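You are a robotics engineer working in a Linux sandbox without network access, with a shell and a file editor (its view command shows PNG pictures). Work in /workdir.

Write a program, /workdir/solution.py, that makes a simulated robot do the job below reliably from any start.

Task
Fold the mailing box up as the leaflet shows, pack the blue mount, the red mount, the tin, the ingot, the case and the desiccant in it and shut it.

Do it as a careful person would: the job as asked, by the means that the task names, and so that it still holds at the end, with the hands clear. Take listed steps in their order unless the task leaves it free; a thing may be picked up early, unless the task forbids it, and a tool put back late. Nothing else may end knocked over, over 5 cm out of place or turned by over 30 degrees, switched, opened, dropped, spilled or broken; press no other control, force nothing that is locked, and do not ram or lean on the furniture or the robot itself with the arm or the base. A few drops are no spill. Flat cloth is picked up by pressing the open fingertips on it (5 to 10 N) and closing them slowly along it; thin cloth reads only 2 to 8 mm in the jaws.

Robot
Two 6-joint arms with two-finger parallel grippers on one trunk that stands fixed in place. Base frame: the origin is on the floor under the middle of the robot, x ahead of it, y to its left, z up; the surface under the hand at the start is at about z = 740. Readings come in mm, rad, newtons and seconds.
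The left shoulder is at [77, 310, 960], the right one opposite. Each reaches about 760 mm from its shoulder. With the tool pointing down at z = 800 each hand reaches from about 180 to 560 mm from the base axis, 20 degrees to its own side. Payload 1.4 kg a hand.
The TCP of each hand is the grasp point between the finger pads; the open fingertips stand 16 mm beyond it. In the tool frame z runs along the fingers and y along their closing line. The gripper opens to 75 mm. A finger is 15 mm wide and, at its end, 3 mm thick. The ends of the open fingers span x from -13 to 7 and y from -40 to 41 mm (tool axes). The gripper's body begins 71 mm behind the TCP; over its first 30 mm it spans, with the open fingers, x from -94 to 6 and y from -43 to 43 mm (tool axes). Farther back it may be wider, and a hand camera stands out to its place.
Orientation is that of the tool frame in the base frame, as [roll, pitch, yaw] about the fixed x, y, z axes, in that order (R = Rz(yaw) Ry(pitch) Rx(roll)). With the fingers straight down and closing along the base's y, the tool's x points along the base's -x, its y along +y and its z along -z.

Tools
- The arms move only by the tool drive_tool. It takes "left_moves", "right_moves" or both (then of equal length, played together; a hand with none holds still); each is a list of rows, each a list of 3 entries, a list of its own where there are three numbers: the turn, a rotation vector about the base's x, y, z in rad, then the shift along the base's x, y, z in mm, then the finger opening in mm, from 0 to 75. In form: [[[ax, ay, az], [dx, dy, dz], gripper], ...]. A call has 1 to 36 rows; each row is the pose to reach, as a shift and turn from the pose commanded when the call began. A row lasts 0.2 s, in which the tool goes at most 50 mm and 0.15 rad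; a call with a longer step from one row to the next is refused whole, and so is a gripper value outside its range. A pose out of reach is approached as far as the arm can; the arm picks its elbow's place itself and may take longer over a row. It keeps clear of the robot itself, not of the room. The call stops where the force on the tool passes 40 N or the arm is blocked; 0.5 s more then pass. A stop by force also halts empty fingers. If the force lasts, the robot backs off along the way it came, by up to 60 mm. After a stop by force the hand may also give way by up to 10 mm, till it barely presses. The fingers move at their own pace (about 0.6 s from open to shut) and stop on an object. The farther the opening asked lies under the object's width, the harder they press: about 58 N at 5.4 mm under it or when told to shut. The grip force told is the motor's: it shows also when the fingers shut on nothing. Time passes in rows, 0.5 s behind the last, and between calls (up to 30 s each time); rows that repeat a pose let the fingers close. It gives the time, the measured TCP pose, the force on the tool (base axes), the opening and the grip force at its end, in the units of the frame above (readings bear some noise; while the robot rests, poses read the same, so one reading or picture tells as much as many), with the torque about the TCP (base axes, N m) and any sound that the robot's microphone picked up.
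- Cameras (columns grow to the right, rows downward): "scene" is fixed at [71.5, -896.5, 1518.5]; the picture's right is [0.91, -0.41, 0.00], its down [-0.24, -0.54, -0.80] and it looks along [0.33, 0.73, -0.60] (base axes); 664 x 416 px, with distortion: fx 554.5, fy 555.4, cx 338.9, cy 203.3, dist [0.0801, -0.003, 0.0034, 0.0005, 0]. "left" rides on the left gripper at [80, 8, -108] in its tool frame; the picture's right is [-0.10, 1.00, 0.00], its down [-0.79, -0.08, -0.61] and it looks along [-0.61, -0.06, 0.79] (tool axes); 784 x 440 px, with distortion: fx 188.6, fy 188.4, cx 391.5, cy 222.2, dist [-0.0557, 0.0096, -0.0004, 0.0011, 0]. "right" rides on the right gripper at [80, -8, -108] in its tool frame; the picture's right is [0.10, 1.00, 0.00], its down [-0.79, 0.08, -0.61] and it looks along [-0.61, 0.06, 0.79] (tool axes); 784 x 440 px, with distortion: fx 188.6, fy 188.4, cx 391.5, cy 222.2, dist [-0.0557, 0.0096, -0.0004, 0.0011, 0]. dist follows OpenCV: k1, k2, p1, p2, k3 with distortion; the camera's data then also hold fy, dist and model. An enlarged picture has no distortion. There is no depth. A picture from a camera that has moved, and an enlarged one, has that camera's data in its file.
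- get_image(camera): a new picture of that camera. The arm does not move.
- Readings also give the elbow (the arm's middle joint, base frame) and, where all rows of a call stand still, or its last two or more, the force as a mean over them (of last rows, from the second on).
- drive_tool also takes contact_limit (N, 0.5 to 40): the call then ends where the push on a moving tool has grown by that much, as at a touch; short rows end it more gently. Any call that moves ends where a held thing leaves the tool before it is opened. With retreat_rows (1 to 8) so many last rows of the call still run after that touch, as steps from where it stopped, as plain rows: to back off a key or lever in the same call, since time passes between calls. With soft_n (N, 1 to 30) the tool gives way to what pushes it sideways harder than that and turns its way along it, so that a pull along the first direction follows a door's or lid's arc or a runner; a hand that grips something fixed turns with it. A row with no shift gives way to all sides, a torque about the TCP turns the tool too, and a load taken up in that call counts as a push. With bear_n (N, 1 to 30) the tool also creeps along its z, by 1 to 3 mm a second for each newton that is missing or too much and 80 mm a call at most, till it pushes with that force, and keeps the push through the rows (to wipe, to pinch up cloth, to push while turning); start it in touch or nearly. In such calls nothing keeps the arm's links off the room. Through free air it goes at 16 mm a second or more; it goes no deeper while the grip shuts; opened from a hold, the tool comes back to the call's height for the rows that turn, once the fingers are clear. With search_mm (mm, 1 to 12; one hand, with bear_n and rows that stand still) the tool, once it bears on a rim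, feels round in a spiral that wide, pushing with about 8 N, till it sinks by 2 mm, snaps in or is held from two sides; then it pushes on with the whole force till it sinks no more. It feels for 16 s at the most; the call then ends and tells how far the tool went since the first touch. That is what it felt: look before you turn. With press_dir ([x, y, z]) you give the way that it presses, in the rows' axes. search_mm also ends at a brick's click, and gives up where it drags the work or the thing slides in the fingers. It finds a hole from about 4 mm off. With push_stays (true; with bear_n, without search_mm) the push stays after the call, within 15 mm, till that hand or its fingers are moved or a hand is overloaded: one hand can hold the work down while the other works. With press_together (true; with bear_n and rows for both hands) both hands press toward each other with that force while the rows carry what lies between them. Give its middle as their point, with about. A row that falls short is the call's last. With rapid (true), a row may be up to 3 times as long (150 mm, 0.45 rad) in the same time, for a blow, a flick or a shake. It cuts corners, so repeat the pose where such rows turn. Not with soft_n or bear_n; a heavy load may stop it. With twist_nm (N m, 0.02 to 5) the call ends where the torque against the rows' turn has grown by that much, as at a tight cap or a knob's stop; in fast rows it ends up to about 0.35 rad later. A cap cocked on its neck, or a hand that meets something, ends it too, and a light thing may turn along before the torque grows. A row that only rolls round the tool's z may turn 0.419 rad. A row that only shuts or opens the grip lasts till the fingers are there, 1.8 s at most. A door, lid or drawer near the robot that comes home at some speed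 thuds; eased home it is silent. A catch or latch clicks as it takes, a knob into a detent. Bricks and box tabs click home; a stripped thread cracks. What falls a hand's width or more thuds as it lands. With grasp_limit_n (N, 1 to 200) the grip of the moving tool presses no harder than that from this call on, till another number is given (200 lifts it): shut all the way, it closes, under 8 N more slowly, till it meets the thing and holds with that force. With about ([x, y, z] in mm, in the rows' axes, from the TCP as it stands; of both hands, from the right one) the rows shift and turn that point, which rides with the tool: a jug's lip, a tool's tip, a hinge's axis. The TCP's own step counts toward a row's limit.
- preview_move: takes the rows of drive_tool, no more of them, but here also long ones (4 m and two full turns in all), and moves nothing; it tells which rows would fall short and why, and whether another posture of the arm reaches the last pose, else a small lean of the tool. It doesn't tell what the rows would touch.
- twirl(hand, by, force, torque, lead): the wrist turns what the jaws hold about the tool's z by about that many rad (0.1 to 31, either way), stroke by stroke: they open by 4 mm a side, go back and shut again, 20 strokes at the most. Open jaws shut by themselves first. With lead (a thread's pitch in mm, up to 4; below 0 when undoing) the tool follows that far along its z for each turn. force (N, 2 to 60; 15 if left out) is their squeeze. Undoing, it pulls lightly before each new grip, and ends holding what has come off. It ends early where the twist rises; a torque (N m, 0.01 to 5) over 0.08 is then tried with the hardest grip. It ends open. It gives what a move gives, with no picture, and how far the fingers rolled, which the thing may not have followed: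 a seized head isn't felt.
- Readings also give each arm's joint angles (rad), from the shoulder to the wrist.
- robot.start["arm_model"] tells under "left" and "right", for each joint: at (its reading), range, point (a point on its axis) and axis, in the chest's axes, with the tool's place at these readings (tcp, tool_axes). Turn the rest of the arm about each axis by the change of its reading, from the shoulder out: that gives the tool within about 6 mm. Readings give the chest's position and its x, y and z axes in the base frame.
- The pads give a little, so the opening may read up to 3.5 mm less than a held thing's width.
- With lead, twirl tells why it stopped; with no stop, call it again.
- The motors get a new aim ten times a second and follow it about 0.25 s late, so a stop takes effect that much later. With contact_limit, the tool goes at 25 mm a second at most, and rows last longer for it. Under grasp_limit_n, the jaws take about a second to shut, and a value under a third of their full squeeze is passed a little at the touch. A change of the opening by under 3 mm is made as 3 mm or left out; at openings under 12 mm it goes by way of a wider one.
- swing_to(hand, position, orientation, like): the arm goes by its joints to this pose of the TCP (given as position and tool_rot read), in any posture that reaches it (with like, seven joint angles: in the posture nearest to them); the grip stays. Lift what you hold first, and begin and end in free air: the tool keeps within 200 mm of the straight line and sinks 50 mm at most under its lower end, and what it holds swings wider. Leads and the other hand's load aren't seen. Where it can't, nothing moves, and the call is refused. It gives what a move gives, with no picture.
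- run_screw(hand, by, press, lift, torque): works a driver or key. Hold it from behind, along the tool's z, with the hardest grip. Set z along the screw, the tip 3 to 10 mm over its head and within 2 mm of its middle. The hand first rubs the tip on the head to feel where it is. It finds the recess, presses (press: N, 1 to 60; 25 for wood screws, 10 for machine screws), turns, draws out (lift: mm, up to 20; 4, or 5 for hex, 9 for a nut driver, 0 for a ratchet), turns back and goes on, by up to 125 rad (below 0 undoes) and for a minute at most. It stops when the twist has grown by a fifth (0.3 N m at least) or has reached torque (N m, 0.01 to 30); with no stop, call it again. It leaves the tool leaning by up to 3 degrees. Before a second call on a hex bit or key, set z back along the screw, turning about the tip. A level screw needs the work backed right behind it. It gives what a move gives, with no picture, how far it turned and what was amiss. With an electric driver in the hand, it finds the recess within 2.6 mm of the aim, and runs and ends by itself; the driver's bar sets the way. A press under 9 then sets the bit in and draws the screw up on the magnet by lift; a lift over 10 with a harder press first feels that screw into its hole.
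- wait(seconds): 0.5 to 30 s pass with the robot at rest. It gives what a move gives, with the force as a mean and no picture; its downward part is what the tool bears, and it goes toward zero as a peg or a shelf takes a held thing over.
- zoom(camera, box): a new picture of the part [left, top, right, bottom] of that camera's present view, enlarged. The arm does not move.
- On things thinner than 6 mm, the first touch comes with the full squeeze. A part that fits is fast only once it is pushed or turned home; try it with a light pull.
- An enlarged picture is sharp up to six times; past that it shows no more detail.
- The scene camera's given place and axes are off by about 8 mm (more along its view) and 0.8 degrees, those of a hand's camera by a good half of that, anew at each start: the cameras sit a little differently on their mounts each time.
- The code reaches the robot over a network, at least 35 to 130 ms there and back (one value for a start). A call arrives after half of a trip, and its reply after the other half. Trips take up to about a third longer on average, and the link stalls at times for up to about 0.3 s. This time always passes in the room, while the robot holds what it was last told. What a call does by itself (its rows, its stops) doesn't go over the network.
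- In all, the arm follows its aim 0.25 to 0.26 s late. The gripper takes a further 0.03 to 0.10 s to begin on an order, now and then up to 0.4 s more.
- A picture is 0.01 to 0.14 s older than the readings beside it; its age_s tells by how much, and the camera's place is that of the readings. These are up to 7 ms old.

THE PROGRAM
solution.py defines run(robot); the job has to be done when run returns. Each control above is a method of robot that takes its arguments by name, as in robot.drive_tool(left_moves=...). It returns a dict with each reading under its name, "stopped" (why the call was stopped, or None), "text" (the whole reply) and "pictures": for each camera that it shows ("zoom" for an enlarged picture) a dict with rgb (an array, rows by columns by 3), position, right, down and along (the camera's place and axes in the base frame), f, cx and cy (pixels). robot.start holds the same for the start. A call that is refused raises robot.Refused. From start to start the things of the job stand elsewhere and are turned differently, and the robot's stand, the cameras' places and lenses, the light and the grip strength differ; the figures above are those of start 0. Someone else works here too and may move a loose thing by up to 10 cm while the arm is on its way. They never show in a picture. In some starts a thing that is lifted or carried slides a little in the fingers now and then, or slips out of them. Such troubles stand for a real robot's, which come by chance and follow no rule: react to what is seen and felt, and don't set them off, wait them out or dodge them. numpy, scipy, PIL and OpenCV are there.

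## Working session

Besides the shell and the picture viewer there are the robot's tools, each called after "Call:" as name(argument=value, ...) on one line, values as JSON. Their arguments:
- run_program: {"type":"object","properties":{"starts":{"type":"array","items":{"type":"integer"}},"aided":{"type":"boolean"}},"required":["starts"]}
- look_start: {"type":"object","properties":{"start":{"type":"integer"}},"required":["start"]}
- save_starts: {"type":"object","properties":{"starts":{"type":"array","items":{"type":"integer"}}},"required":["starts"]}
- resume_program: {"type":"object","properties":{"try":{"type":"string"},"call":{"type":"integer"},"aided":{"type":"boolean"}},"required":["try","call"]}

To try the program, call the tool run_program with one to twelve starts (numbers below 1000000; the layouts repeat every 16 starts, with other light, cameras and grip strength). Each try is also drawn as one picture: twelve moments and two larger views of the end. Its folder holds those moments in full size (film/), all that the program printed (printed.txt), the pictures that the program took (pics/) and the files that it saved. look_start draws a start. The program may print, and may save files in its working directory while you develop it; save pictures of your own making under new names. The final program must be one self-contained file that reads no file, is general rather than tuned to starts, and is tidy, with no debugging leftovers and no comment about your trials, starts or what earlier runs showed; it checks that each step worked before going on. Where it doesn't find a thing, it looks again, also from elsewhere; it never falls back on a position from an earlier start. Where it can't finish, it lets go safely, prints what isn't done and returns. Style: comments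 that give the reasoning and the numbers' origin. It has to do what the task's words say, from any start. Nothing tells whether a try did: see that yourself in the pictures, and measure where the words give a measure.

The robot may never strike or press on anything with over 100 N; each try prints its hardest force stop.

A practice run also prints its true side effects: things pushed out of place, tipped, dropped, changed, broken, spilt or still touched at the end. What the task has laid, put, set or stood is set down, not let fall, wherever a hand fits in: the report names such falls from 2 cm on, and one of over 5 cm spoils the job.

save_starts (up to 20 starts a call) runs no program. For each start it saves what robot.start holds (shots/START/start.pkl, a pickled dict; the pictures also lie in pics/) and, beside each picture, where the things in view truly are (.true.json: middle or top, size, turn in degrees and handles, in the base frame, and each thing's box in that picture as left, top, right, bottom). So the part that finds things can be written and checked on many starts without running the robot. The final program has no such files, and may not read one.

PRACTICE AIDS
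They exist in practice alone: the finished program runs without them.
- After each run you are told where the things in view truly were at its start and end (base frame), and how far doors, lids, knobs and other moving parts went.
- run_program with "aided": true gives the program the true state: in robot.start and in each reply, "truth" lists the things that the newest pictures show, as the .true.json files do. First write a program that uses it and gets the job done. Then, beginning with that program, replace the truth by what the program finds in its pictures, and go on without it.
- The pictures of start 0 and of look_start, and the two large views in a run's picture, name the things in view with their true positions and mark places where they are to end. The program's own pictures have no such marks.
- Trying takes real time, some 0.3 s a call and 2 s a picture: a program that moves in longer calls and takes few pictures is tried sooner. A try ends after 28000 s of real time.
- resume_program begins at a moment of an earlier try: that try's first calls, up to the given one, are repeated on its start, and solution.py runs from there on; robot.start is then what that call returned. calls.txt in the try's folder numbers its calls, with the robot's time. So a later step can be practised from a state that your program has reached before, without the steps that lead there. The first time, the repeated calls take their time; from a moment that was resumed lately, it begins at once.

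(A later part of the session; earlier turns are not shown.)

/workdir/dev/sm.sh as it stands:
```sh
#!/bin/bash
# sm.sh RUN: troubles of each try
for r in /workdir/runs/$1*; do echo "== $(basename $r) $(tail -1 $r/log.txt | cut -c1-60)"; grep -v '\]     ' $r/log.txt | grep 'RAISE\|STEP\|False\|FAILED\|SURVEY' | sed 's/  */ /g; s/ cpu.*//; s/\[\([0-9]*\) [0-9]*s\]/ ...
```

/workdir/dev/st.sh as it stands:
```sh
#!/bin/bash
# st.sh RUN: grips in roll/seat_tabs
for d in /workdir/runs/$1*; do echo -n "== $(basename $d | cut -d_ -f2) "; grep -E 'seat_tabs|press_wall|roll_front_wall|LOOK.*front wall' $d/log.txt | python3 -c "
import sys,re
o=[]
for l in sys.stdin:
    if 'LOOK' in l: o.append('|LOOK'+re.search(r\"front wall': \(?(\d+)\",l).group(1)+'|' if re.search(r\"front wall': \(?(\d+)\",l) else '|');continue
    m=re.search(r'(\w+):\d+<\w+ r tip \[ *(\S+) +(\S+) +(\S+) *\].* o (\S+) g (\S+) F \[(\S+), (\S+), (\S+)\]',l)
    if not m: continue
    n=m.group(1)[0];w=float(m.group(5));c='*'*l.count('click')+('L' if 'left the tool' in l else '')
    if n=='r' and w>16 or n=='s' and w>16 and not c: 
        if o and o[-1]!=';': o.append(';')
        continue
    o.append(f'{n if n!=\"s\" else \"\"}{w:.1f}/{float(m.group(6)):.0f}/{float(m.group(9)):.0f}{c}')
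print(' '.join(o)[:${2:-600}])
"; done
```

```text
truly, at the start (base frame, mm): mailing box middle [440.0, 158.0, 741.0], turned 25.0 degrees; blue mount middle [504.0, -249.0, 749.0], turned -175.0 degrees; mailing box inside top [439.0, 159.0, 743.0], turned 25.0 degrees; red mount middle [374.0, -230.0, 749.0], turned 161.0 degrees; tin middle [355.0, -140.0, 750.0], turned -3.0 degrees; ingot middle [619.0, -74.0, 748.0], turned -90.0 degrees; case middle [486.0, -177.0, 749.0], turned 17.0 degrees; desiccant middle [719.0, -162.0, 751.0], turned 105.0 degrees; mailing box left side middle [330.0, 108.0, 741.0], turned to 0.0 degrees (shut 90.0, open 0.0); mailing box left back ear middle [284.0, 208.0, 741.0], turned to 0.0 degrees (shut 90.0, open 0.0); mailing box left front ear middle [377.0, 6.0, 741.0], turned to -0.0 degrees (shut 90.0, open 0.0); mailing box back wall middle [393.0, 259.0, 741.0], turned to -0.0 degrees (shut 90.0, open 0.0); mailing box front wall middle [486.0, 57.0, 741.0], turned to -0.0 degrees (shut 90.0, open 0.0); mailing box wall top middle [497.0, 32.0, 741.0], turned to -0.0 degrees (shut 90.0, open 0.0); mailing box left lid wing middle [248.0, 312.0, 741.0], turned to 0.0 degrees (shut 90.0, open 0.0); mailing box inner wall middle [508.0, 8.0, 741.0], turned to -0.0 degrees (shut 90.0, open 0.0)
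truly, at the end (base frame, mm): mailing box inside top [396.0, 52.0, 743.0], turned 2.0 degrees; mailing box back wall middle [394.0, 137.0, 766.0], turned to 87.5 degrees (shut 90.0, open 0.0); mailing box right side middle [493.0, 53.0, 766.0], turned to 89.6 degrees (shut 90.0, open 0.0); leaflet middle [760.0, 231.0, 873.0], turned -81.0 degrees; mailing box lid middle [396.0, 57.0, 787.0], turned to 94.5 degrees (shut 90.0, open 0.0); mailing box wall top middle [398.0, -34.0, 790.0], turned to 81.1 degrees (shut 90.0, open 0.0); mailing box left lid wing middle [303.0, 52.0, 768.0], turned to 88.2 degrees (shut 90.0, open 0.0); mailing box left side middle [300.0, 47.0, 766.0], turned to 90.2 degrees (shut 90.0, open 0.0); mailing box front wall middle [399.0, -37.0, 766.0], turned to 89.5 degrees (shut 90.0, open 0.0)
truly, parts that move: mailing box left side turns from 90 (shut) to 0 (open) degrees: 0 at the start, -0.2 to 145 on the way, 90.2 at the end; mailing box left back ear turns from 90 (shut) to 0 (open) degrees: 0 at the start, -20.5 to 144 on the way, 89.4 at the end; mailing box left front ear turns from 90 (shut) to 0 (open) degrees: -0 at the start, -20.2 to 146.1 on the way, 89.6 at the end; mailing box back wall turns from 90 (shut) to 0 (open) degrees: -0 at the start, -2 to 90.5 on the way, 87.5 at the end; mailing box front wall turns from 90 (shut) to 0 (open) degrees: -0 at the start, -1.1 to 90.9 on the way, 89.5 at the end; mailing box wall top turns from 90 (shut) to 0 (open) degrees: -0 at the start, -0.1 to 97.5 on the way, 81.1 at the end; mailing box left lid wing turns from 90 (shut) to 0 (open) degrees: 0 at the start, 0 to 152.6 on the way, 88.2 at the end; mailing box inner wall turns from 90 (shut) to 0 (open) degrees: -0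 at the start, -0 to 110 on the way, 98 at the end

start 212: the program ran to its end; ended at 1517 s after 842 calls; force stops 0; side effects: none; picture: runs/106_start212/film.png
truly, at the start (base frame, mm): mailing box middle [419.0, 184.0, 741.0], turned -2.0 degrees; blue mount middle [461.0, -146.0, 749.0], turned 166.0 degrees; mailing box inside top [419.0, 186.0, 743.0], turned -2.0 degrees; red mount middle [288.0, -197.0, 749.0], turned -21.0 degrees; tin middle [325.0, -74.0, 750.0], turned -45.0 degrees; ingot middle [354.0, -286.0, 748.0], turned 109.0 degrees; case middle [405.0, -58.0, 749.0], turned 0.0 degrees; desiccant middle [558.0, -107.0, 751.0], turned -88.0 degrees; mailing box left front ear middle [295.0, 76.0, 741.0], turned to -0.0 degrees (shut 90.0, open 0.0); mailing box left side middle [299.0, 189.0, 741.0], turned to 0.0 degrees (shut 90.0, open 0.0); mailing box wall top middle [415.0, 46.0, 741.0], turned to -0.0 degrees (shut 90.0, open 0.0); mailing box front wall middle [415.0, 74.0, 741.0], turned to -0.0 degrees (shut 90.0, open 0.0); mailing box inner wall middle [414.0, 20.0, 741.0], turned to 0.0 degrees (shut 90.0, open 0.0); mailing box left back ear middle [303.0, 299.0, 741.0], turned to 0.0 degrees (shut 90.0, open 0.0); mailing box right front ear middle [536.0, 68.0, 741.0], turned to -0.0 degrees (shut 90.0, open 0.0); mailing box back wall middle [423.0, 295.0, 741.0], turned to -0.0 degrees (shut 90.0, open 0.0)
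truly, at the end (base frame, mm): mailing box back wall middle [406.0, 143.0, 766.0], turned to 87.5 degrees (shut 90.0, open 0.0); mailing box right side middle [505.0, 58.0, 766.0], turned to 89.5 degrees (shut 90.0, open 0.0); mailing box lid middle [408.0, 63.0, 787.0], turned to 94.3 degrees (shut 90.0, open 0.0); leaflet middle [783.0, 190.0, 873.0], turned -96.0 degrees; mailing box wall top middle [411.0, -28.0, 790.0], turned to 80.7 degrees (shut 90.0, open 0.0); mailing box left lid wing middle [316.0, 58.0, 768.0], turned to 88.1 degrees (shut 90.0, open 0.0); mailing box front wall middle [411.0, -31.0, 766.0], turned to 89.5 degrees (shut 90.0, open 0.0); mailing box left side middle [312.0, 53.0, 766.0], turned to 90.1 degrees (shut 90.0, open 0.0); mailing box inner wall middle [410.0, -24.0, 767.0], turned to 98.4 degrees (shut 90.0, open 0.0)
truly, parts that move: mailing box left front ear turns from 90 (shut) to 0 (open) degrees: -0 at the start, -21.8 to 145.7 on the way, 89.6 at the end; mailing box left side turns from 90 (shut) to 0 (open) degrees: 0 at the start, 0 to 145.6 on the way, 90.1 at the end; mailing box wall top turns from 90 (shut) to 0 (open) degrees: -0 at the start, -0.1 to 97.6 on the way, 80.7 at the end; mailing box front wall turns from 90 (shut) to 0 (open) degrees: -0 at the start, -1.5 to 91 on the way, 89.5 at the end; mailing box inner wall turns from 90 (shut) to 0 (open) degrees: 0 at the start, -0.1 to 109.3 on the way, 98.4 at the end; mailing box left back ear turns from 90 (shut) to 0 (open) degrees: 0 at the start, -22.1 to 143.7 on the way, 89.4 at the end; mailing box right front ear turns from 90 (shut) to 0 (open) degrees: -0 at the start, -26 to 144.5 on the way, 89.6 at the end; mailing box back wall turns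 from 90 (shut) to 0 (open) degrees: -0 at the start, -1.9 to 90.5 on the way, 87.5 at the end

start 213: the program ran to its end; ended at 1452 s after 818 calls; force stops 0; side effects: none; picture: runs/106_start213/film.png
truly, at the start (base frame, mm): mailing box middle [380.0, 240.0, 741.0], turned 16.0 degrees; blue mount middle [249.0, -110.0, 749.0], turned -25.0 degrees; mailing box inside top [380.0, 241.0, 743.0], turned 16.0 degrees; red mount middle [432.0, -36.0, 749.0], turned -152.0 degrees; tin middle [564.0, -172.0, 750.0], turned -179.0 degrees; ingot middle [459.0, -114.0, 748.0], turned -18.0 degrees; case middle [341.0, -162.0, 749.0], turned 111.0 degrees; desiccant middle [568.0, 26.0, 751.0], turned 45.0 degrees; mailing box left front ear middle [296.0, 98.0, 741.0], turned to -0.0 degrees (shut 90.0, open 0.0); mailing box left side middle [264.0, 206.0, 741.0], turned to 0.0 degrees (shut 90.0, open 0.0); mailing box inner wall middle [426.0, 81.0, 741.0], turned to 0.0 degrees (shut 90.0, open 0.0); mailing box front wall middle [411.0, 133.0, 741.0], turned to -0.0 degrees (shut 90.0, open 0.0); mailing box wall top middle [419.0, 107.0, 741.0], turned to -0.0 degrees (shut 90.0, open 0.0); mailing box left back ear middle [234.0, 312.0, 741.0], turned to 0.0 degrees (shut 90.0, open 0.0); mailing box back wall middle [349.0, 346.0, 741.0], turned to -0.0 degrees (shut 90.0, open 0.0); mailing box right front ear middle [527.0, 165.0, 741.0], turned to -0.0 degrees (shut 90.0, open 0.0)
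truly, at the end (base frame, mm): mailing box inside top [395.0, 53.0, 743.0], turned 1.0 degrees; mailing box back wall middle [393.0, 139.0, 766.0], turned to 87.5 degrees (shut 90.0, open 0.0); leaflet middle [721.0, 319.0, 873.0], turned -74.0 degrees; mailing box right side middle [491.0, 53.0, 766.0], turned to 89.5 degrees (shut 90.0, open 0.0); mailing box lid middle [394.0, 58.0, 787.0], turned to 94.3 degrees (shut 90.0, open 0.0); mailing box wall top middle [396.0, -32.0, 790.0], turned to 80.5 degrees (shut 90.0, open 0.0); mailing box left lid wing middle [302.0, 54.0, 768.0], turned to 88.2 degrees (shut 90.0, open 0.0); mailing box front wall middle [396.0, -35.0, 766.0], turned to 89.5 degrees (shut 90.0, open 0.0); mailing box inner wall middle [396.0, -28.0, 767.0], turned to 98.6 degrees (shut 90.0, open 0.0); mailing box left side middle [298.0, 49.0, 766.0], turned to 90.2 degrees (shut 90.0, open 0.0)
truly, parts that move: mailing box left front ear turns from 90 (shut) to 0 (open) degrees: -0 at the start, -21.8 to 145.8 on the way, 89.6 at the end; mailing box left side turns from 90 (shut) to 0 (open) degrees: 0 at the start, 0 to 145.6 on the way, 90.2 at the end; mailing box inner wall turns from 90 (shut) to 0 (open) degrees: 0 at the start, 0 to 109.2 on the way, 98.6 at the end; mailing box front wall turns from 90 (shut) to 0 (open) degrees: -0 at the start, -1 to 90.9 on the way, 89.5 at the end; mailing box wall top turns from 90 (shut) to 0 (open) degrees: -0 at the start, -0.1 to 97.7 on the way, 80.5 at the end; mailing box left back ear turns from 90 (shut) to 0 (open) degrees: 0 at the start, -22.1 to 144 on the way, 89.4 at the end; mailing box back wall turns from 90 (shut) to 0 (open) degrees: -0 at the start, -1.9 to 90.5 on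 the way, 87.5 at the end; mailing box right front ear turns from 90 (shut) to 0 (open) degrees: -0 at the start, -25.6 to 145.8 on the way, 89.6 at the end

start 214: the program ran to its end; ended at 1477 s after 851 calls; force stops 0; side effects: none; picture: runs/106_start214/film.png
truly, at the start (base frame, mm): mailing box middle [341.0, 243.0, 741.0], turned -33.0 degrees; blue mount middle [241.0, -19.0, 749.0], turned -110.0 degrees; mailing box inside top [342.0, 244.0, 743.0], turned -33.0 degrees; red mount middle [312.0, -42.0, 749.0], turned 84.0 degrees; tin middle [237.0, -99.0, 750.0], turned 5.0 degrees; ingot middle [394.0, 32.0, 748.0], turned 66.0 degrees; case middle [579.0, -141.0, 749.0], turned 2.0 degrees; desiccant middle [353.0, -104.0, 751.0], turned 85.0 degrees; mailing box front wall middle [281.0, 150.0, 741.0], turned to -0.0 degrees (shut 90.0, open 0.0); mailing box right front ear middle [382.0, 83.0, 741.0], turned to 0.0 degrees (shut 90.0, open 0.0); mailing box right side middle [443.0, 177.0, 741.0], turned to 0.0 degrees (shut 90.0, open 0.0); mailing box wall top middle [266.0, 127.0, 741.0], turned to -0.0 degrees (shut 90.0, open 0.0); mailing box inner wall middle [252.0, 104.0, 741.0], turned to -0.0 degrees (shut 90.0, open 0.0); mailing box back wall middle [402.0, 336.0, 741.0], turned to 0.0 degrees (shut 90.0, open 0.0); mailing box right back ear middle [502.0, 270.0, 741.0], turned to 0.0 degrees (shut 90.0, open 0.0); mailing box left front ear middle [179.0, 214.0, 741.0], turned to -0.0 degrees (shut 90.0, open 0.0)
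truly, at the end (base frame, mm): mailing box middle [404.0, 50.0, 741.0], turned 1.0 degrees; tin middle [349.0, 85.0, 753.0], turned -114.0 degrees; mailing box right back ear middle [472.0, 135.0, 766.0], turned to 89.6 degrees (shut 90.0, open 0.0); mailing box back wall middle [403.0, 138.0, 766.0], turned to 87.5 degrees (shut 90.0, open 0.0); leaflet middle [709.0, 406.0, 873.0], turned -98.0 degrees; mailing box left back ear middle [333.0, 132.0, 765.0], turned to 89.4 degrees (shut 90.0, open 0.0); mailing box right lid wing middle [496.0, 56.0, 769.0], turned to 88.7 degrees (shut 90.0, open 0.0); mailing box right side middle [501.0, 52.0, 766.0], turned to 89.5 degrees (shut 90.0, open 0.0); mailing box lid middle [404.0, 57.0, 787.0], turned to 94.1 degrees (shut 90.0, open 0.0); mailing box wall top middle [405.0, -33.0, 790.0], turned to 81.3 degrees (shut 90.0, open 0.0); mailing box left lid wing middle [312.0, 53.0, 769.0], turned to 89.2 degrees (shut 90.0, open 0.0); mailing box left front ear middle [338.0, -34.0, 766.0], turned to 89.6 degrees (shut 90.0, open 0.0); mailing box front wall middle [405.0, -37.0, 766.0], turned to 89.5 degrees (shut 90.0, open 0.0); mailing box left side middle [307.0, 49.0, 766.0], turned to 90.0 degrees (shut 90.0, open 0.0); mailing box inner wall middle [405.0, -30.0, 767.0], turned to 97.8 degrees (shut 90.0, open 0.0); mailing box lid flap middle [405.0, -25.0, 765.0], turned to 85.6 degrees (shut 90.0, open 0.0)
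truly, parts that move: mailing box front wall turns from 90 (shut) to 0 (open) degrees: -0 at the start, -0.9 to 91.1 on the way, 89.5 at the end; mailing box right front ear turns from 90 (shut) to 0 (open) degrees: 0 at the start, -24.8 to 146.2 on the way, 89.6 at the end; mailing box right side turns from 90 (shut) to 0 (open) degrees: 0 at the start, 0 to 146.7 on the way, 89.5 at the end; mailing box wall top turns from 90 (shut) to 0 (open) degrees: -0 at the start, -0.1 to 98.3 on the way, 81.3 at the end; mailing box inner wall turns from 90 (shut) to 0 (open) degrees: -0 at the start, -0 to 108.8 on the way, 97.8 at the end; mailing box back wall turns from 90 (shut) to 0 (open) degrees: 0 at the start, -2 to 90.5 on the way, 87.5 at the end; mailing box right back ear turns from 90 (shut) to 0 (open) degrees: 0 at the start, -25.2 to 146.2 on the way, 89.6 at the end; mailing box left front ear turns from 90 (shut) to 0 (open) degrees: -0 at the start, -19.9 to 145.8 on the way, 89.6 at the end

start 215: the program ran to its end; ended at 1442 s after 837 calls; force stops 0; side effects: none; picture: runs/106_start215/film.png
truly, at the start (base frame, mm): mailing box middle [468.0, 92.0, 741.0], turned -3.0 degrees; blue mount middle [373.0, -186.0, 749.0], turned -61.0 degrees; mailing box inside top [468.0, 94.0, 743.0], turned -3.0 degrees; red mount middle [502.0, -272.0, 749.0], turned -158.0 degrees; tin middle [481.0, -377.0, 750.0], turned 49.0 degrees; ingot middle [696.0, -197.0, 748.0], turned -62.0 degrees; case middle [607.0, -236.0, 749.0], turned 175.0 degrees; desiccant middle [401.0, -302.0, 751.0], turned 25.0 degrees; mailing box left front ear middle [342.0, -14.0, 741.0], turned to -0.0 degrees (shut 90.0, open 0.0); mailing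 box left side middle [348.0, 99.0, 741.0], turned to 0.0 degrees (shut 90.0, open 0.0); mailing box front wall middle [463.0, -18.0, 741.0], turned to -0.0 degrees (shut 90.0, open 0.0); mailing box wall top middle [461.0, -45.0, 741.0], turned to -0.0 degrees (shut 90.0, open 0.0); mailing box inner wall middle [460.0, -72.0, 741.0], turned to 0.0 degrees (shut 90.0, open 0.0); mailing box left back ear middle [354.0, 209.0, 741.0], turned to 0.0 degrees (shut 90.0, open 0.0); mailing box back wall middle [474.0, 203.0, 741.0], turned to -0.0 degrees (shut 90.0, open 0.0); mailing box right front ear middle [583.0, -26.0, 741.0], turned to -0.0 degrees (shut 90.0, open 0.0)
truly, at the end (base frame, mm): mailing box inside top [394.0, 49.0, 743.0], turned 1.0 degrees; mailing box back wall middle [392.0, 135.0, 766.0], turned to 87.5 degrees (shut 90.0, open 0.0); mailing box right side middle [491.0, 50.0, 766.0], turned to 89.5 degrees (shut 90.0, open 0.0); mailing box lid middle [394.0, 55.0, 787.0], turned to 94.3 degrees (shut 90.0, open 0.0); mailing box wall top middle [396.0, -36.0, 790.0], turned to 80.4 degrees (shut 90.0, open 0.0); mailing box left lid wing middle [301.0, 50.0, 768.0], turned to 88.1 degrees (shut 90.0, open 0.0); mailing box left side middle [298.0, 46.0, 766.0], turned to 90.4 degrees (shut 90.0, open 0.0); mailing box front wall middle [396.0, -39.0, 766.0], turned to 89.5 degrees (shut 90.0, open 0.0); mailing box inner wall middle [396.0, -32.0, 767.0], turned to 98.6 degrees (shut 90.0, open 0.0); leaflet middle [776.0, 100.0, 873.0], turned -78.0 degrees
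truly, parts that move: mailing box left front ear turns from 90 (shut) to 0 (open) degrees: -0 at the start, -21.4 to 146.2 on the way, 89.6 at the end; mailing box left side turns from 90 (shut) to 0 (open) degrees: 0 at the start, 0 to 143.8 on the way, 90.4 at the end; mailing box front wall turns from 90 (shut) to 0 (open) degrees: -0 at the start, -0.2 to 91.1 on the way, 89.5 at the end; mailing box wall top turns from 90 (shut) to 0 (open) degrees: -0 at the start, -0.1 to 97.4 on the way, 80.4 at the end; mailing box inner wall turns from 90 (shut) to 0 (open) degrees: 0 at the start, 0 to 109 on the way, 98.6 at the end; mailing box left back ear turns from 90 (shut) to 0 (open) degrees: 0 at the start, -21.3 to 144 on the way, 89.4 at the end; mailing box back wall turns from 90 (shut) to 0 (open) degrees: -0 at the start, -1.9 to 90.5 on the way, 87.5 at the end; mailing box right front ear turns from 90 (shut) to 0 (open) degrees: -0 at the start, -25.8 to 145.2 on the way, 89.6 at the end

start 216: the program ran to its end; ended at 1571 s after 918 calls; force stops 0; side effects: none; picture: runs/106_start216/film.png
truly, at the start (base frame, mm): mailing box middle [442.0, 260.0, 741.0], turned 6.0 degrees; blue mount middle [461.0, -214.0, 749.0], turned -122.0 degrees; mailing box inside top [442.0, 261.0, 743.0], turned 6.0 degrees; red mount middle [297.0, -22.0, 749.0], turned 44.0 degrees; tin middle [362.0, -301.0, 750.0], turned 99.0 degrees; ingot middle [477.0, 10.0, 748.0], turned -9.0 degrees; case middle [476.0, -122.0, 749.0], turned 105.0 degrees; desiccant middle [613.0, -97.0, 751.0], turned -170.0 degrees; mailing box left front ear middle [334.0, 135.0, 741.0], turned to -0.0 degrees (shut 90.0, open 0.0); mailing box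 front wall middle [453.0, 149.0, 741.0], turned to -0.0 degrees (shut 90.0, open 0.0); mailing box left side middle [322.0, 247.0, 741.0], turned to 0.0 degrees (shut 90.0, open 0.0); mailing box wall top middle [456.0, 122.0, 741.0], turned to -0.0 degrees (shut 90.0, open 0.0); mailing box inner wall middle [459.0, 95.0, 741.0], turned to 0.0 degrees (shut 90.0, open 0.0); mailing box left back ear middle [311.0, 357.0, 741.0], turned to 0.0 degrees (shut 90.0, open 0.0); mailing box right front ear middle [573.0, 160.0, 741.0], turned to -0.0 degrees (shut 90.0, open 0.0); mailing box back wall middle [431.0, 370.0, 741.0], turned to -0.0 degrees (shut 90.0, open 0.0)
truly, at the end (base frame, mm): mailing box inside top [418.0, 48.0, 743.0], turned 1.0 degrees; mailing box back wall middle [416.0, 134.0, 766.0], turned to 87.5 degrees (shut 90.0, open 0.0); leaflet middle [740.0, 248.0, 873.0], turned -83.0 degrees; mailing box right side middle [514.0, 48.0, 766.0], turned to 89.7 degrees (shut 90.0, open 0.0); mailing box lid middle [418.0, 53.0, 786.0], turned to 94.8 degrees (shut 90.0, open 0.0); mailing box wall top middle [420.0, -38.0, 790.0], turned to 80.4 degrees (shut 90.0, open 0.0); mailing box left lid wing middle [325.0, 48.0, 767.0], turned to 87.9 degrees (shut 90.0, open 0.0); mailing box front wall middle [420.0, -41.0, 766.0], turned to 89.5 degrees (shut 90.0, open 0.0); mailing box left side middle [321.0, 44.0, 766.0], turned to 90.6 degrees (shut 90.0, open 0.0); mailing box inner wall middle [420.0, -34.0, 767.0], turned to 98.7 degrees (shut 90.0, open 0.0)
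truly, parts that move: mailing box left front ear turns from 90 (shut) to 0 (open) degrees: -0 at the start, -19.7 to 146.3 on the way, 89.6 at the end; mailing box front wall turns from 90 (shut) to 0 (open) degrees: -0 at the start, -0.4 to 91.4 on the way, 89.5 at the end; mailing box left side turns from 90 (shut) to 0 (open) degrees: 0 at the start, 0 to 143.1 on the way, 90.6 at the end; mailing box wall top turns from 90 (shut) to 0 (open) degrees: -0 at the start, -0.1 to 98.1 on the way, 80.4 at the end; mailing box inner wall turns from 90 (shut) to 0 (open) degrees: 0 at the start, 0 to 110 on the way, 98.7 at the end; mailing box left back ear turns from 90 (shut) to 0 (open) degrees: 0 at the start, -19.6 to 143.5 on the way, 89.5 at the end; mailing box right front ear turns from 90 (shut) to 0 (open) degrees: -0 at the start, -26.1 to 145.7 on the way, 89.6 at the end; mailing box back wall turns from 90 (shut) to 0 (open) degrees: -0 at the start, -2 to 90.5 on the way, 87.5 at the end

start 217: the program ran to its end; ended at 1625 s after 907 calls; force stops 0; side effects: none; picture: runs/106_start217/film.png
truly, at the start (base frame, mm): mailing box middle [374.0, 107.0, 741.0], turned 7.0 degrees; blue mount middle [214.0, -106.0, 749.0], turned -132.0 degrees; mailing box inside top [374.0, 108.0, 743.0], turned 7.0 degrees; red mount middle [280.0, -233.0, 749.0], turned -51.0 degrees; tin middle [245.0, -393.0, 750.0], turned -86.0 degrees; ingot middle [358.0, -252.0, 748.0], turned -137.0 degrees; case middle [380.0, -375.0, 749.0], turned 18.0 degrees; desiccant middle [428.0, -286.0, 751.0], turned 56.0 degrees; mailing box left front ear middle [269.0, -20.0, 741.0], turned to -0.0 degrees (shut 90.0, open 0.0); mailing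 box wall top middle [391.0, -30.0, 741.0], turned to -0.0 degrees (shut 90.0, open 0.0); mailing box front wall middle [388.0, -3.0, 741.0], turned to -0.0 degrees (shut 90.0, open 0.0); mailing box inner wall middle [395.0, -57.0, 741.0], turned to 0.0 degrees (shut 90.0, open 0.0); mailing box left side middle [255.0, 92.0, 741.0], turned to 0.0 degrees (shut 90.0, open 0.0); mailing box left back ear middle [241.0, 201.0, 741.0], turned to 0.0 degrees (shut 90.0, open 0.0); mailing box right front ear middle [508.0, 10.0, 741.0], turned to -0.0 degrees (shut 90.0, open 0.0); mailing box back wall middle [360.0, 217.0, 741.0], turned to -0.0 degrees (shut 90.0, open 0.0)
truly, at the end (base frame, mm): mailing box inside top [388.0, 45.0, 743.0], turned 1.0 degrees; mailing box back wall middle [387.0, 131.0, 766.0], turned to 87.5 degrees (shut 90.0, open 0.0); mailing box right side middle [485.0, 45.0, 766.0], turned to 89.5 degrees (shut 90.0, open 0.0); mailing box lid middle [388.0, 50.0, 787.0], turned to 94.3 degrees (shut 90.0, open 0.0); leaflet middle [699.0, 48.0, 873.0], turned -97.0 degrees; mailing box wall top middle [390.0, -40.0, 790.0], turned to 80.4 degrees (shut 90.0, open 0.0); mailing box left lid wing middle [296.0, 46.0, 768.0], turned to 88.8 degrees (shut 90.0, open 0.0); mailing box left side middle [292.0, 42.0, 766.0], turned to 90.5 degrees (shut 90.0, open 0.0); mailing box front wall middle [390.0, -43.0, 766.0], turned to 89.5 degrees (shut 90.0, open 0.0); mailing box inner wall middle [390.0, -36.0, 767.0], turned to 98.7 degrees (shut 90.0, open 0.0)
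truly, parts that move: mailing box left front ear turns from 90 (shut) to 0 (open) degrees: -0 at the start, -18.2 to 146.6 on the way, 89.6 at the end; mailing box wall top turns from 90 (shut) to 0 (open) degrees: -0 at the start, -0.1 to 98.1 on the way, 80.4 at the end; mailing box front wall turns from 90 (shut) to 0 (open) degrees: -0 at the start, -1.1 to 91.2 on the way, 89.5 at the end; mailing box inner wall turns from 90 (shut) to 0 (open) degrees: 0 at the start, -0.1 to 107.4 on the way, 98.7 at the end; mailing box left side turns from 90 (shut) to 0 (open) degrees: 0 at the start, 0 to 142.6 on the way, 90.5 at the end; mailing box left back ear turns from 90 (shut) to 0 (open) degrees: 0 at the start, -18.2 to 143.3 on the way, 89.4 at the end; mailing box right front ear turns from 90 (shut) to 0 (open) degrees: -0 at the start, -24.4 to 145.5 on the way, 89.6 at the end; mailing box back wall turns from 90 (shut) to 0 (open) degrees: -0 at the start, -2.1 to 90.5 on the way, 87.5 at the end

start 218: the program ran to its end; ended at 1555 s after 891 calls; force stops 0; side effects: none; picture: runs/106_start218/film.png
truly, at the start (base frame, mm): mailing box middle [409.0, 154.0, 741.0], turned 24.0 degrees; blue mount middle [444.0, -116.0, 749.0], turned 18.0 degrees; mailing box inside top [409.0, 156.0, 743.0], turned 24.0 degrees; red mount middle [315.0, -355.0, 749.0], turned -22.0 degrees; tin middle [296.0, -197.0, 750.0], turned 80.0 degrees; ingot middle [332.0, -82.0, 748.0], turned 98.0 degrees; case middle [462.0, -216.0, 749.0], turned 92.0 degrees; desiccant middle [605.0, -147.0, 751.0], turned -162.0 degrees; mailing box left side middle [300.0, 104.0, 741.0], turned to 0.0 degrees (shut 90.0, open 0.0); mailing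 box left front ear middle [346.0, 2.0, 741.0], turned to -0.0 degrees (shut 90.0, open 0.0); mailing box left back ear middle [254.0, 205.0, 741.0], turned to 0.0 degrees (shut 90.0, open 0.0); mailing box front wall middle [455.0, 53.0, 741.0], turned to -0.0 degrees (shut 90.0, open 0.0); mailing box wall top middle [467.0, 28.0, 741.0], turned to -0.0 degrees (shut 90.0, open 0.0); mailing box inner wall middle [478.0, 4.0, 741.0], turned to -0.0 degrees (shut 90.0, open 0.0); mailing box back wall middle [364.0, 255.0, 741.0], turned to -0.0 degrees (shut 90.0, open 0.0); mailing box left lid wing middle [218.0, 308.0, 741.0], turned to 0.0 degrees (shut 90.0, open 0.0)
truly, at the end (base frame, mm): mailing box middle [414.0, 51.0, 741.0], turned 1.0 degrees; blue mount middle [469.0, 93.0, 752.0], turned 14.0 degrees; mailing box inside top [414.0, 53.0, 743.0], turned 1.0 degrees; red mount middle [416.0, 91.0, 752.0], turned 132.0 degrees; tin middle [360.0, 87.0, 753.0], turned 6.0 degrees; mailing box right back ear middle [482.0, 136.0, 766.0], turned to 89.5 degrees (shut 90.0, open 0.0); mailing box back wall middle [412.0, 139.0, 766.0], turned to 87.5 degrees (shut 90.0, open 0.0); mailing box left back ear middle [343.0, 133.0, 765.0], turned to 89.4 degrees (shut 90.0, open 0.0); mailing box right lid wing middle [506.0, 58.0, 768.0], turned to 88.2 degrees (shut 90.0, open 0.0); mailing box right side middle [511.0, 53.0, 766.0], turned to 89.5 degrees (shut 90.0, open 0.0); mailing box lid middle [414.0, 58.0, 787.0], turned to 94.3 degrees (shut 90.0, open 0.0); leaflet middle [781.0, 135.0, 873.0], turned -93.0 degrees; mailing box wall top middle [416.0, -32.0, 790.0], turned to 80.2 degrees (shut 90.0, open 0.0); mailing box left lid wing middle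 [321.0, 53.0, 768.0], turned to 88.2 degrees (shut 90.0, open 0.0); mailing box left side middle [318.0, 49.0, 766.0], turned to 90.5 degrees (shut 90.0, open 0.0); mailing box front wall middle [416.0, -36.0, 766.0], turned to 89.5 degrees (shut 90.0, open 0.0)
truly, parts that move: mailing box left side turns from 90 (shut) to 0 (open) degrees: 0 at the start, 0 to 144.5 on the way, 90.5 at the end; mailing box left front ear turns from 90 (shut) to 0 (open) degrees: -0 at the start, -18.9 to 145.9 on the way, 89.6 at the end; mailing box left back ear turns from 90 (shut) to 0 (open) degrees: 0 at the start, -19.2 to 143.8 on the way, 89.4 at the end; mailing box front wall turns from 90 (shut) to 0 (open) degrees: -0 at the start, -1.4 to 91 on the way, 89.5 at the end; mailing box wall top turns from 90 (shut) to 0 (open) degrees: -0 at the start, -0.1 to 97.7 on the way, 80.2 at the end; mailing box inner wall turns from 90 (shut) to 0 (open) degrees: -0 at the start, -0 to 110.7 on the way, 98.9 at the end; mailing box back wall turns from 90 (shut) to 0 (open) degrees: -0 at the start, -2 to 90.5 on the way, 87.5 at the end; mailing box left lid wing turns from 90 (shut) to 0 (open) degrees: 0 at the start, 0 to 152.6 on the way, 88.2 at the end

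start 219: the program ran to its end; ended at 1558 s after 896 calls; force stops 0; side effects: none; picture: runs/106_start219/film.png
truly, at the start (base frame, mm): mailing box middle [486.0, 104.0, 741.0], turned 12.0 degrees; blue mount middle [295.0, -130.0, 749.0], turned -10.0 degrees; mailing box inside top [486.0, 105.0, 743.0], turned 12.0 degrees; red mount middle [545.0, -189.0, 749.0], turned 103.0 degrees; tin middle [363.0, -283.0, 750.0], turned -66.0 degrees; ingot middle [513.0, -272.0, 748.0], turned -11.0 degrees; case middle [608.0, -185.0, 749.0], turned 81.0 degrees; desiccant middle [448.0, -367.0, 751.0], turned 138.0 degrees; mailing box left side middle [368.0, 78.0, 741.0], turned to 0.0 degrees (shut 90.0, open 0.0); mailing box left front ear middle [393.0, -32.0, 741.0], turned to -0.0 degrees (shut 90.0, open 0.0); mailing box left back ear middle [345.0, 185.0, 741.0], turned to 0.0 degrees (shut 90.0, open 0.0); mailing box front wall middle [510.0, -5.0, 741.0], turned to -0.0 degrees (shut 90.0, open 0.0); mailing box wall top middle [516.0, -31.0, 741.0], turned to -0.0 degrees (shut 90.0, open 0.0); mailing box inner wall middle [522.0, -58.0, 741.0], turned to 0.0 degrees (shut 90.0, open 0.0); mailing box back wall middle [462.0, 212.0, 741.0], turned to -0.0 degrees (shut 90.0, open 0.0); mailing box left lid wing middle [331.0, 294.0, 741.0], turned to 0.0 degrees (shut 90.0, open 0.0)
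truly, at the end (base frame, mm): mailing box inside top [400.0, 52.0, 743.0], turned 1.0 degrees; mailing box back wall middle [398.0, 138.0, 766.0], turned to 87.5 degrees (shut 90.0, open 0.0); mailing box right side middle [496.0, 52.0, 766.0], turned to 89.6 degrees (shut 90.0, open 0.0); mailing box lid middle [399.0, 57.0, 786.0], turned to 94.6 degrees (shut 90.0, open 0.0); leaflet middle [757.0, 117.0, 873.0], turned -88.0 degrees; mailing box wall top middle [401.0, -34.0, 790.0], turned to 80.4 degrees (shut 90.0, open 0.0); mailing box left lid wing middle [307.0, 53.0, 768.0], turned to 88.6 degrees (shut 90.0, open 0.0); mailing box front wall middle [401.0, -37.0, 766.0], turned to 89.5 degrees (shut 90.0, open 0.0); mailing box left side middle [303.0, 48.0, 766.0], turned to 89.8 degrees (shut 90.0, open 0.0)
truly, parts that move: mailing box left side turns from 90 (shut) to 0 (open) degrees: 0 at the start, 0 to 144.2 on the way, 89.8 at the end; mailing box left front ear turns from 90 (shut) to 0 (open) degrees: -0 at the start, -22.5 to 145.7 on the way, 89.6 at the end; mailing box left back ear turns from 90 (shut) to 0 (open) degrees: 0 at the start, -22.5 to 143.7 on the way, 89.4 at the end; mailing box front wall turns from 90 (shut) to 0 (open) degrees: -0 at the start, -1.3 to 92 on the way, 89.5 at the end; mailing box wall top turns from 90 (shut) to 0 (open) degrees: -0 at the start, -0.1 to 97.7 on the way, 80.4 at the end; mailing box inner wall turns from 90 (shut) to 0 (open) degrees: 0 at the start, 0 to 109.2 on the way, 98.7 at the end; mailing box back wall turns from 90 (shut) to 0 (open) degrees: -0 at the start, -2 to 90.5 on the way, 87.5 at the end; mailing box left lid wing turns from 90 (shut) to 0 (open) degrees: 0 at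 the start, 0 to 153.2 on the way, 88.6 at the end
```

```bash
cd /workdir; dev/sm.sh 106 110 60 | sed 's/[0-9]* \(gauge\|clear_way\|far_side\|near_side\|front_ears\|crease_front_wall\|front_wall\|back_ears\|back_wall\|wings\|flap\)|//g'; dev/st.sh 106 1000 | sed 's/|LOOK[23][0-9]|.* f3[67][^ ]* //'
```

```text
== 106_start208 [932 1622s] DONE
97 S|637 pack|687 TRANSFER red mount False|706 S|742 RAISE row 7 (right hand): the held thing left the tool play:318 move:360 convey:1301 transfer:1354|745 TRANSFER tin False|765 S|881 shut|932 end|
== 106_start209 [802 1398s] DONE
97 S|337 RAISE the right hand fell short play:320 grip:372 close_plies:1790 roll_front_wall:1781|570 pack|750 shut|802 end|
== 106_start210 [907 1557s] DONE
97 S|241 RAISE row 6 (left hand): FORCE at 40 N  play:318 move:360 fork:1547 g:59|401 RAISE the right hand fell short play:320 grip:372 close_plies:1790 roll_front_wall:1781|659 pack|855 shut|907 end|
== 106_start211 [853 1532s] DONE
97 S|563 pack|743 TRANSFER desiccant False|762 S|802 shut|853 end|
== 106_start212 [842 1517s] DONE
97 S|627 pack|791 shut|842 end|
== 106_start213 [818 1452s] DONE
97 S|602 pack|767 shut|818 end|
== 106_start214 [851 1476s] DONE
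97 S|181 RAISE row 7 (left hand): the arm was blocked (hand on something outside) play:318 move:360 fork:1547 g:59|620 pack|800 shut|851 end|
== 106_start215 [837 1442s] DONE
97 S|563 pack|661 TRANSFER ingot False|680 S|786 shut|837 end|
== 106_start216 [918 1570s] DONE
97 S|687 pack|867 shut|918 end|
== 106_start217 [907 1624s] DONE
97 S|603 pack|643 S|691 TRANSFER red mount False|710 S|760 S|856 shut|907 end|
== 106_start218 [891 1555s] DONE
97 S|395 RAISE the right hand fell short play:320 grip:372 close_plies:1790 seat_tabs:1817|647 pack|697 TRANSFER red mount False|716 S|840 shut|891 end|
== 106_start219 [896 1557s] DONE
97 S|636 pack|761 TRANSFER case False|780 S|845 shut|896 end|
== start208 |LOOK8| c8.7/24/4 c25.7/0/4 ; 9.0/19/0 9.0/19/1 ; 13.0/5/0 13.0/5/0 ; c9.6/13/9 c25.7/0/4 ; 9.0/19/-0 9.0/19/1 ; 12.7/5/0 12.7/5/1 ; c9.0/11/8 c26.0/0/5 ; 9.3/6/0 9.3/7/7 9.3/7/10** 9.3/7/-0 ; |LOOK90|
== start209 c9.2/6/5 c26.3/0/-1 |LOOK85| p50.1/0/-1 p50.1/0/1 p49.8/0/20** p50.1/0/0 |LOOK89| |LOOK85| |LOOK84| |LOOK84| |LOOK85| |LOOK85| |LOOK85| |LOOK84| |LOOK85| |LOOK85| |LOOK85| |LOOK84| |LOOK85| |LOOK85|
== start210 c8.8/22/4 c25.8/0/0 |LOOK84| p49.8/0/-0 p49.8/0/1 p49.5/0/19 p49.8/0/-2 ; 9.5/11/1 9.5/11/10 9.5/10/14 9.8/4/8** 9.5/5/1 ; |LOOK86| |LOOK86| |LOOK86| |LOOK86| |LOOK85| |LOOK85| |LOOK85| |LOOK85| |LOOK85| |LOOK85| |LOOK84| |LOOK84| |LOOK84| |LOOK85| |LOOK85| |LOOK84| |LOOK84| |LOOK85| |LOOK85|
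== start211 c8.4/48/5 c26.2/0/4 ; 9.4/9/-0 9.4/9/8** 9.4/9/0 ; |LOOK89|
== start212 c8.8/20/5 c26.0/0/5 ; 9.0/20/-0 9.0/20/0 ; 9.5/8/1 9.5/7/8** 9.5/7/1 ; |LOOK89|
== start213 c9.2/6/4 c26.2/0/5 ; 9.8/6/-1 9.8/6/8 9.8/6/9 10.0/8/12 10.3/8/13 10.1/8/1 ; 9.7/7/1 9.7/7/8 9.7/7/10 9.8/7/12 10.0/8/13 10.0/8/-0 ; 9.3/6/0 9.3/7/8 9.3/8/10** 9.3/7/-0 ; |LOOK90|
== start214 c9.4/8/4 c26.3/0/5 ; 9.4/7/0 9.4/7/8** 9.4/7/1 ; |LOOK89|
== start215 c9.1/8/4 c26.1/0/4 ; 9.6/7/0 9.6/6/8** 9.6/7/-0 ; |LOOK90|
== start216 c8.4/55/5 c26.2/0/5 ; 9.1/8/0 9.4/9/9 9.4/9/11** 9.4/9/1 ; |LOOK90|
== start217 c8.7/28/4 c25.8/0/4 ; 9.2/21/0 9.2/22/0 ; 9.4/8/-0 9.4/7/8** 9.4/8/-0 ; |LOOK89|
== start218 c8.3/50/5 c26.4/0/-0 ; 8.5/50/-1 8.5/50/0 ; 13.3/5/-0 13.1/5/-1 ; c8.5/50/7 c26.6/0/0 |LOOK56| |LOOK49| ; f45.1/1/1 f42.2/1/2 c8.3/50/5 c26.4/0/0 ; 9.3/9/-1 9.3/9/8 9.3/10/11** 9.3/10/0 ; |LOOK90|
== start219 c10.0/13/5 c25.8/0/4 ; 9.4/10/-0 9.4/10/9** 9.4/10/-0 ; |LOOK90|
```

```bash
cd /workdir && grep -n 'out of reach' runs/106_*/full.txt | cut -c1-420; grep -E '^\[33[4-9]' runs/106_start209/log.txt | sed 's/  */ /g' | cut -c1-330;  grep -E '^33[67] ' runs/106_start209/full.txt | cut -c1-200
```

```text
runs/106_start209/full.txt:5729:right hand out of reach, approached as far as the arm can: row 1 (row 1: the arm can't take that pose from this posture; short by 0.0 mm and 0.052 rad)
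runs/106_start210/full.txt:6999:right hand out of reach, approached as far as the arm can: row 1 (row 1: the arm can't take that pose from this posture; short by 0.0 mm and 0.052 rad)
runs/106_start218/full.txt:6823:right hand out of reach, approached as far as the arm can: row 1 (row 1: the arm can't take that pose from this posture; short by 0.0 mm and 0.07 rad)
[334 562s] follow:1758<roll_front_wall r tip [ -2. -80.9 23.7] lag [ -2. -7.9 -12.3] o 43.7 g 1.1 F [-0.7, -1.2, 6.5] m 33 
[335 564s] follow:1758<roll_front_wall r tip [ -6.5 -82.3 2.8] lag [ -6.5 -6.8 -25.2] o 37.0 g 0.9 F [3.2, 2.8, 3.2] m 35 
[336 566s] close_plies:1789<roll_front_wall r tip [ -5.4 -82.5 2.5] lag [-5.4 0.5 -3.5] o 9.2 g 5.9 F [0.3, 2.5, 4.6] m 38 
[337 568s] close_plies:1790<roll_front_wall r tip [ -5.8 -82.3 3.4] lag [-5.8 0.7 -2.6] o 26.3 g 0.1 F [-0.1, -1.3, -0.6] m 38 right hand out of reach, approached as far as the arm can: row 1 (row 1: the arm can't take that pose from this posture; short by 0.0 mm and 0.052 rad)
[337 568s] RAISE the right hand fell short play:320 grip:372 close_plies:1790 roll_front_wall:1781
[337 568s] LETGO
[338 568s] film {'fw': 89.6, 'wt': 75.7, 'iw': 103.2, 'nfe': 89.6, 'nbe': -6.6, 'ffe': 89.6, 'fbe': -11.4} [395.0, 121.0, 741.0] 1.0
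[339 569s] let_go:948<repeat r tip [ -4.5 -82.2 3.2] lag [ 1.2 0.1 -0.2] o 26.3 g 0.4 F [1.7, 4.7, -0.9] m 43 
336 drive_tool [382.  218.7 709.7] [379.5  39.9 747. ] [  2.5  48.8 107.1  25.2  65.6  -1.9] t: 566.5
337 drive_tool [382.  218.7 709.7] [379.5  39.9 747. ] [  2.5  48.8 107.1  25.2  65.6  -1.9] t: 568.4
```

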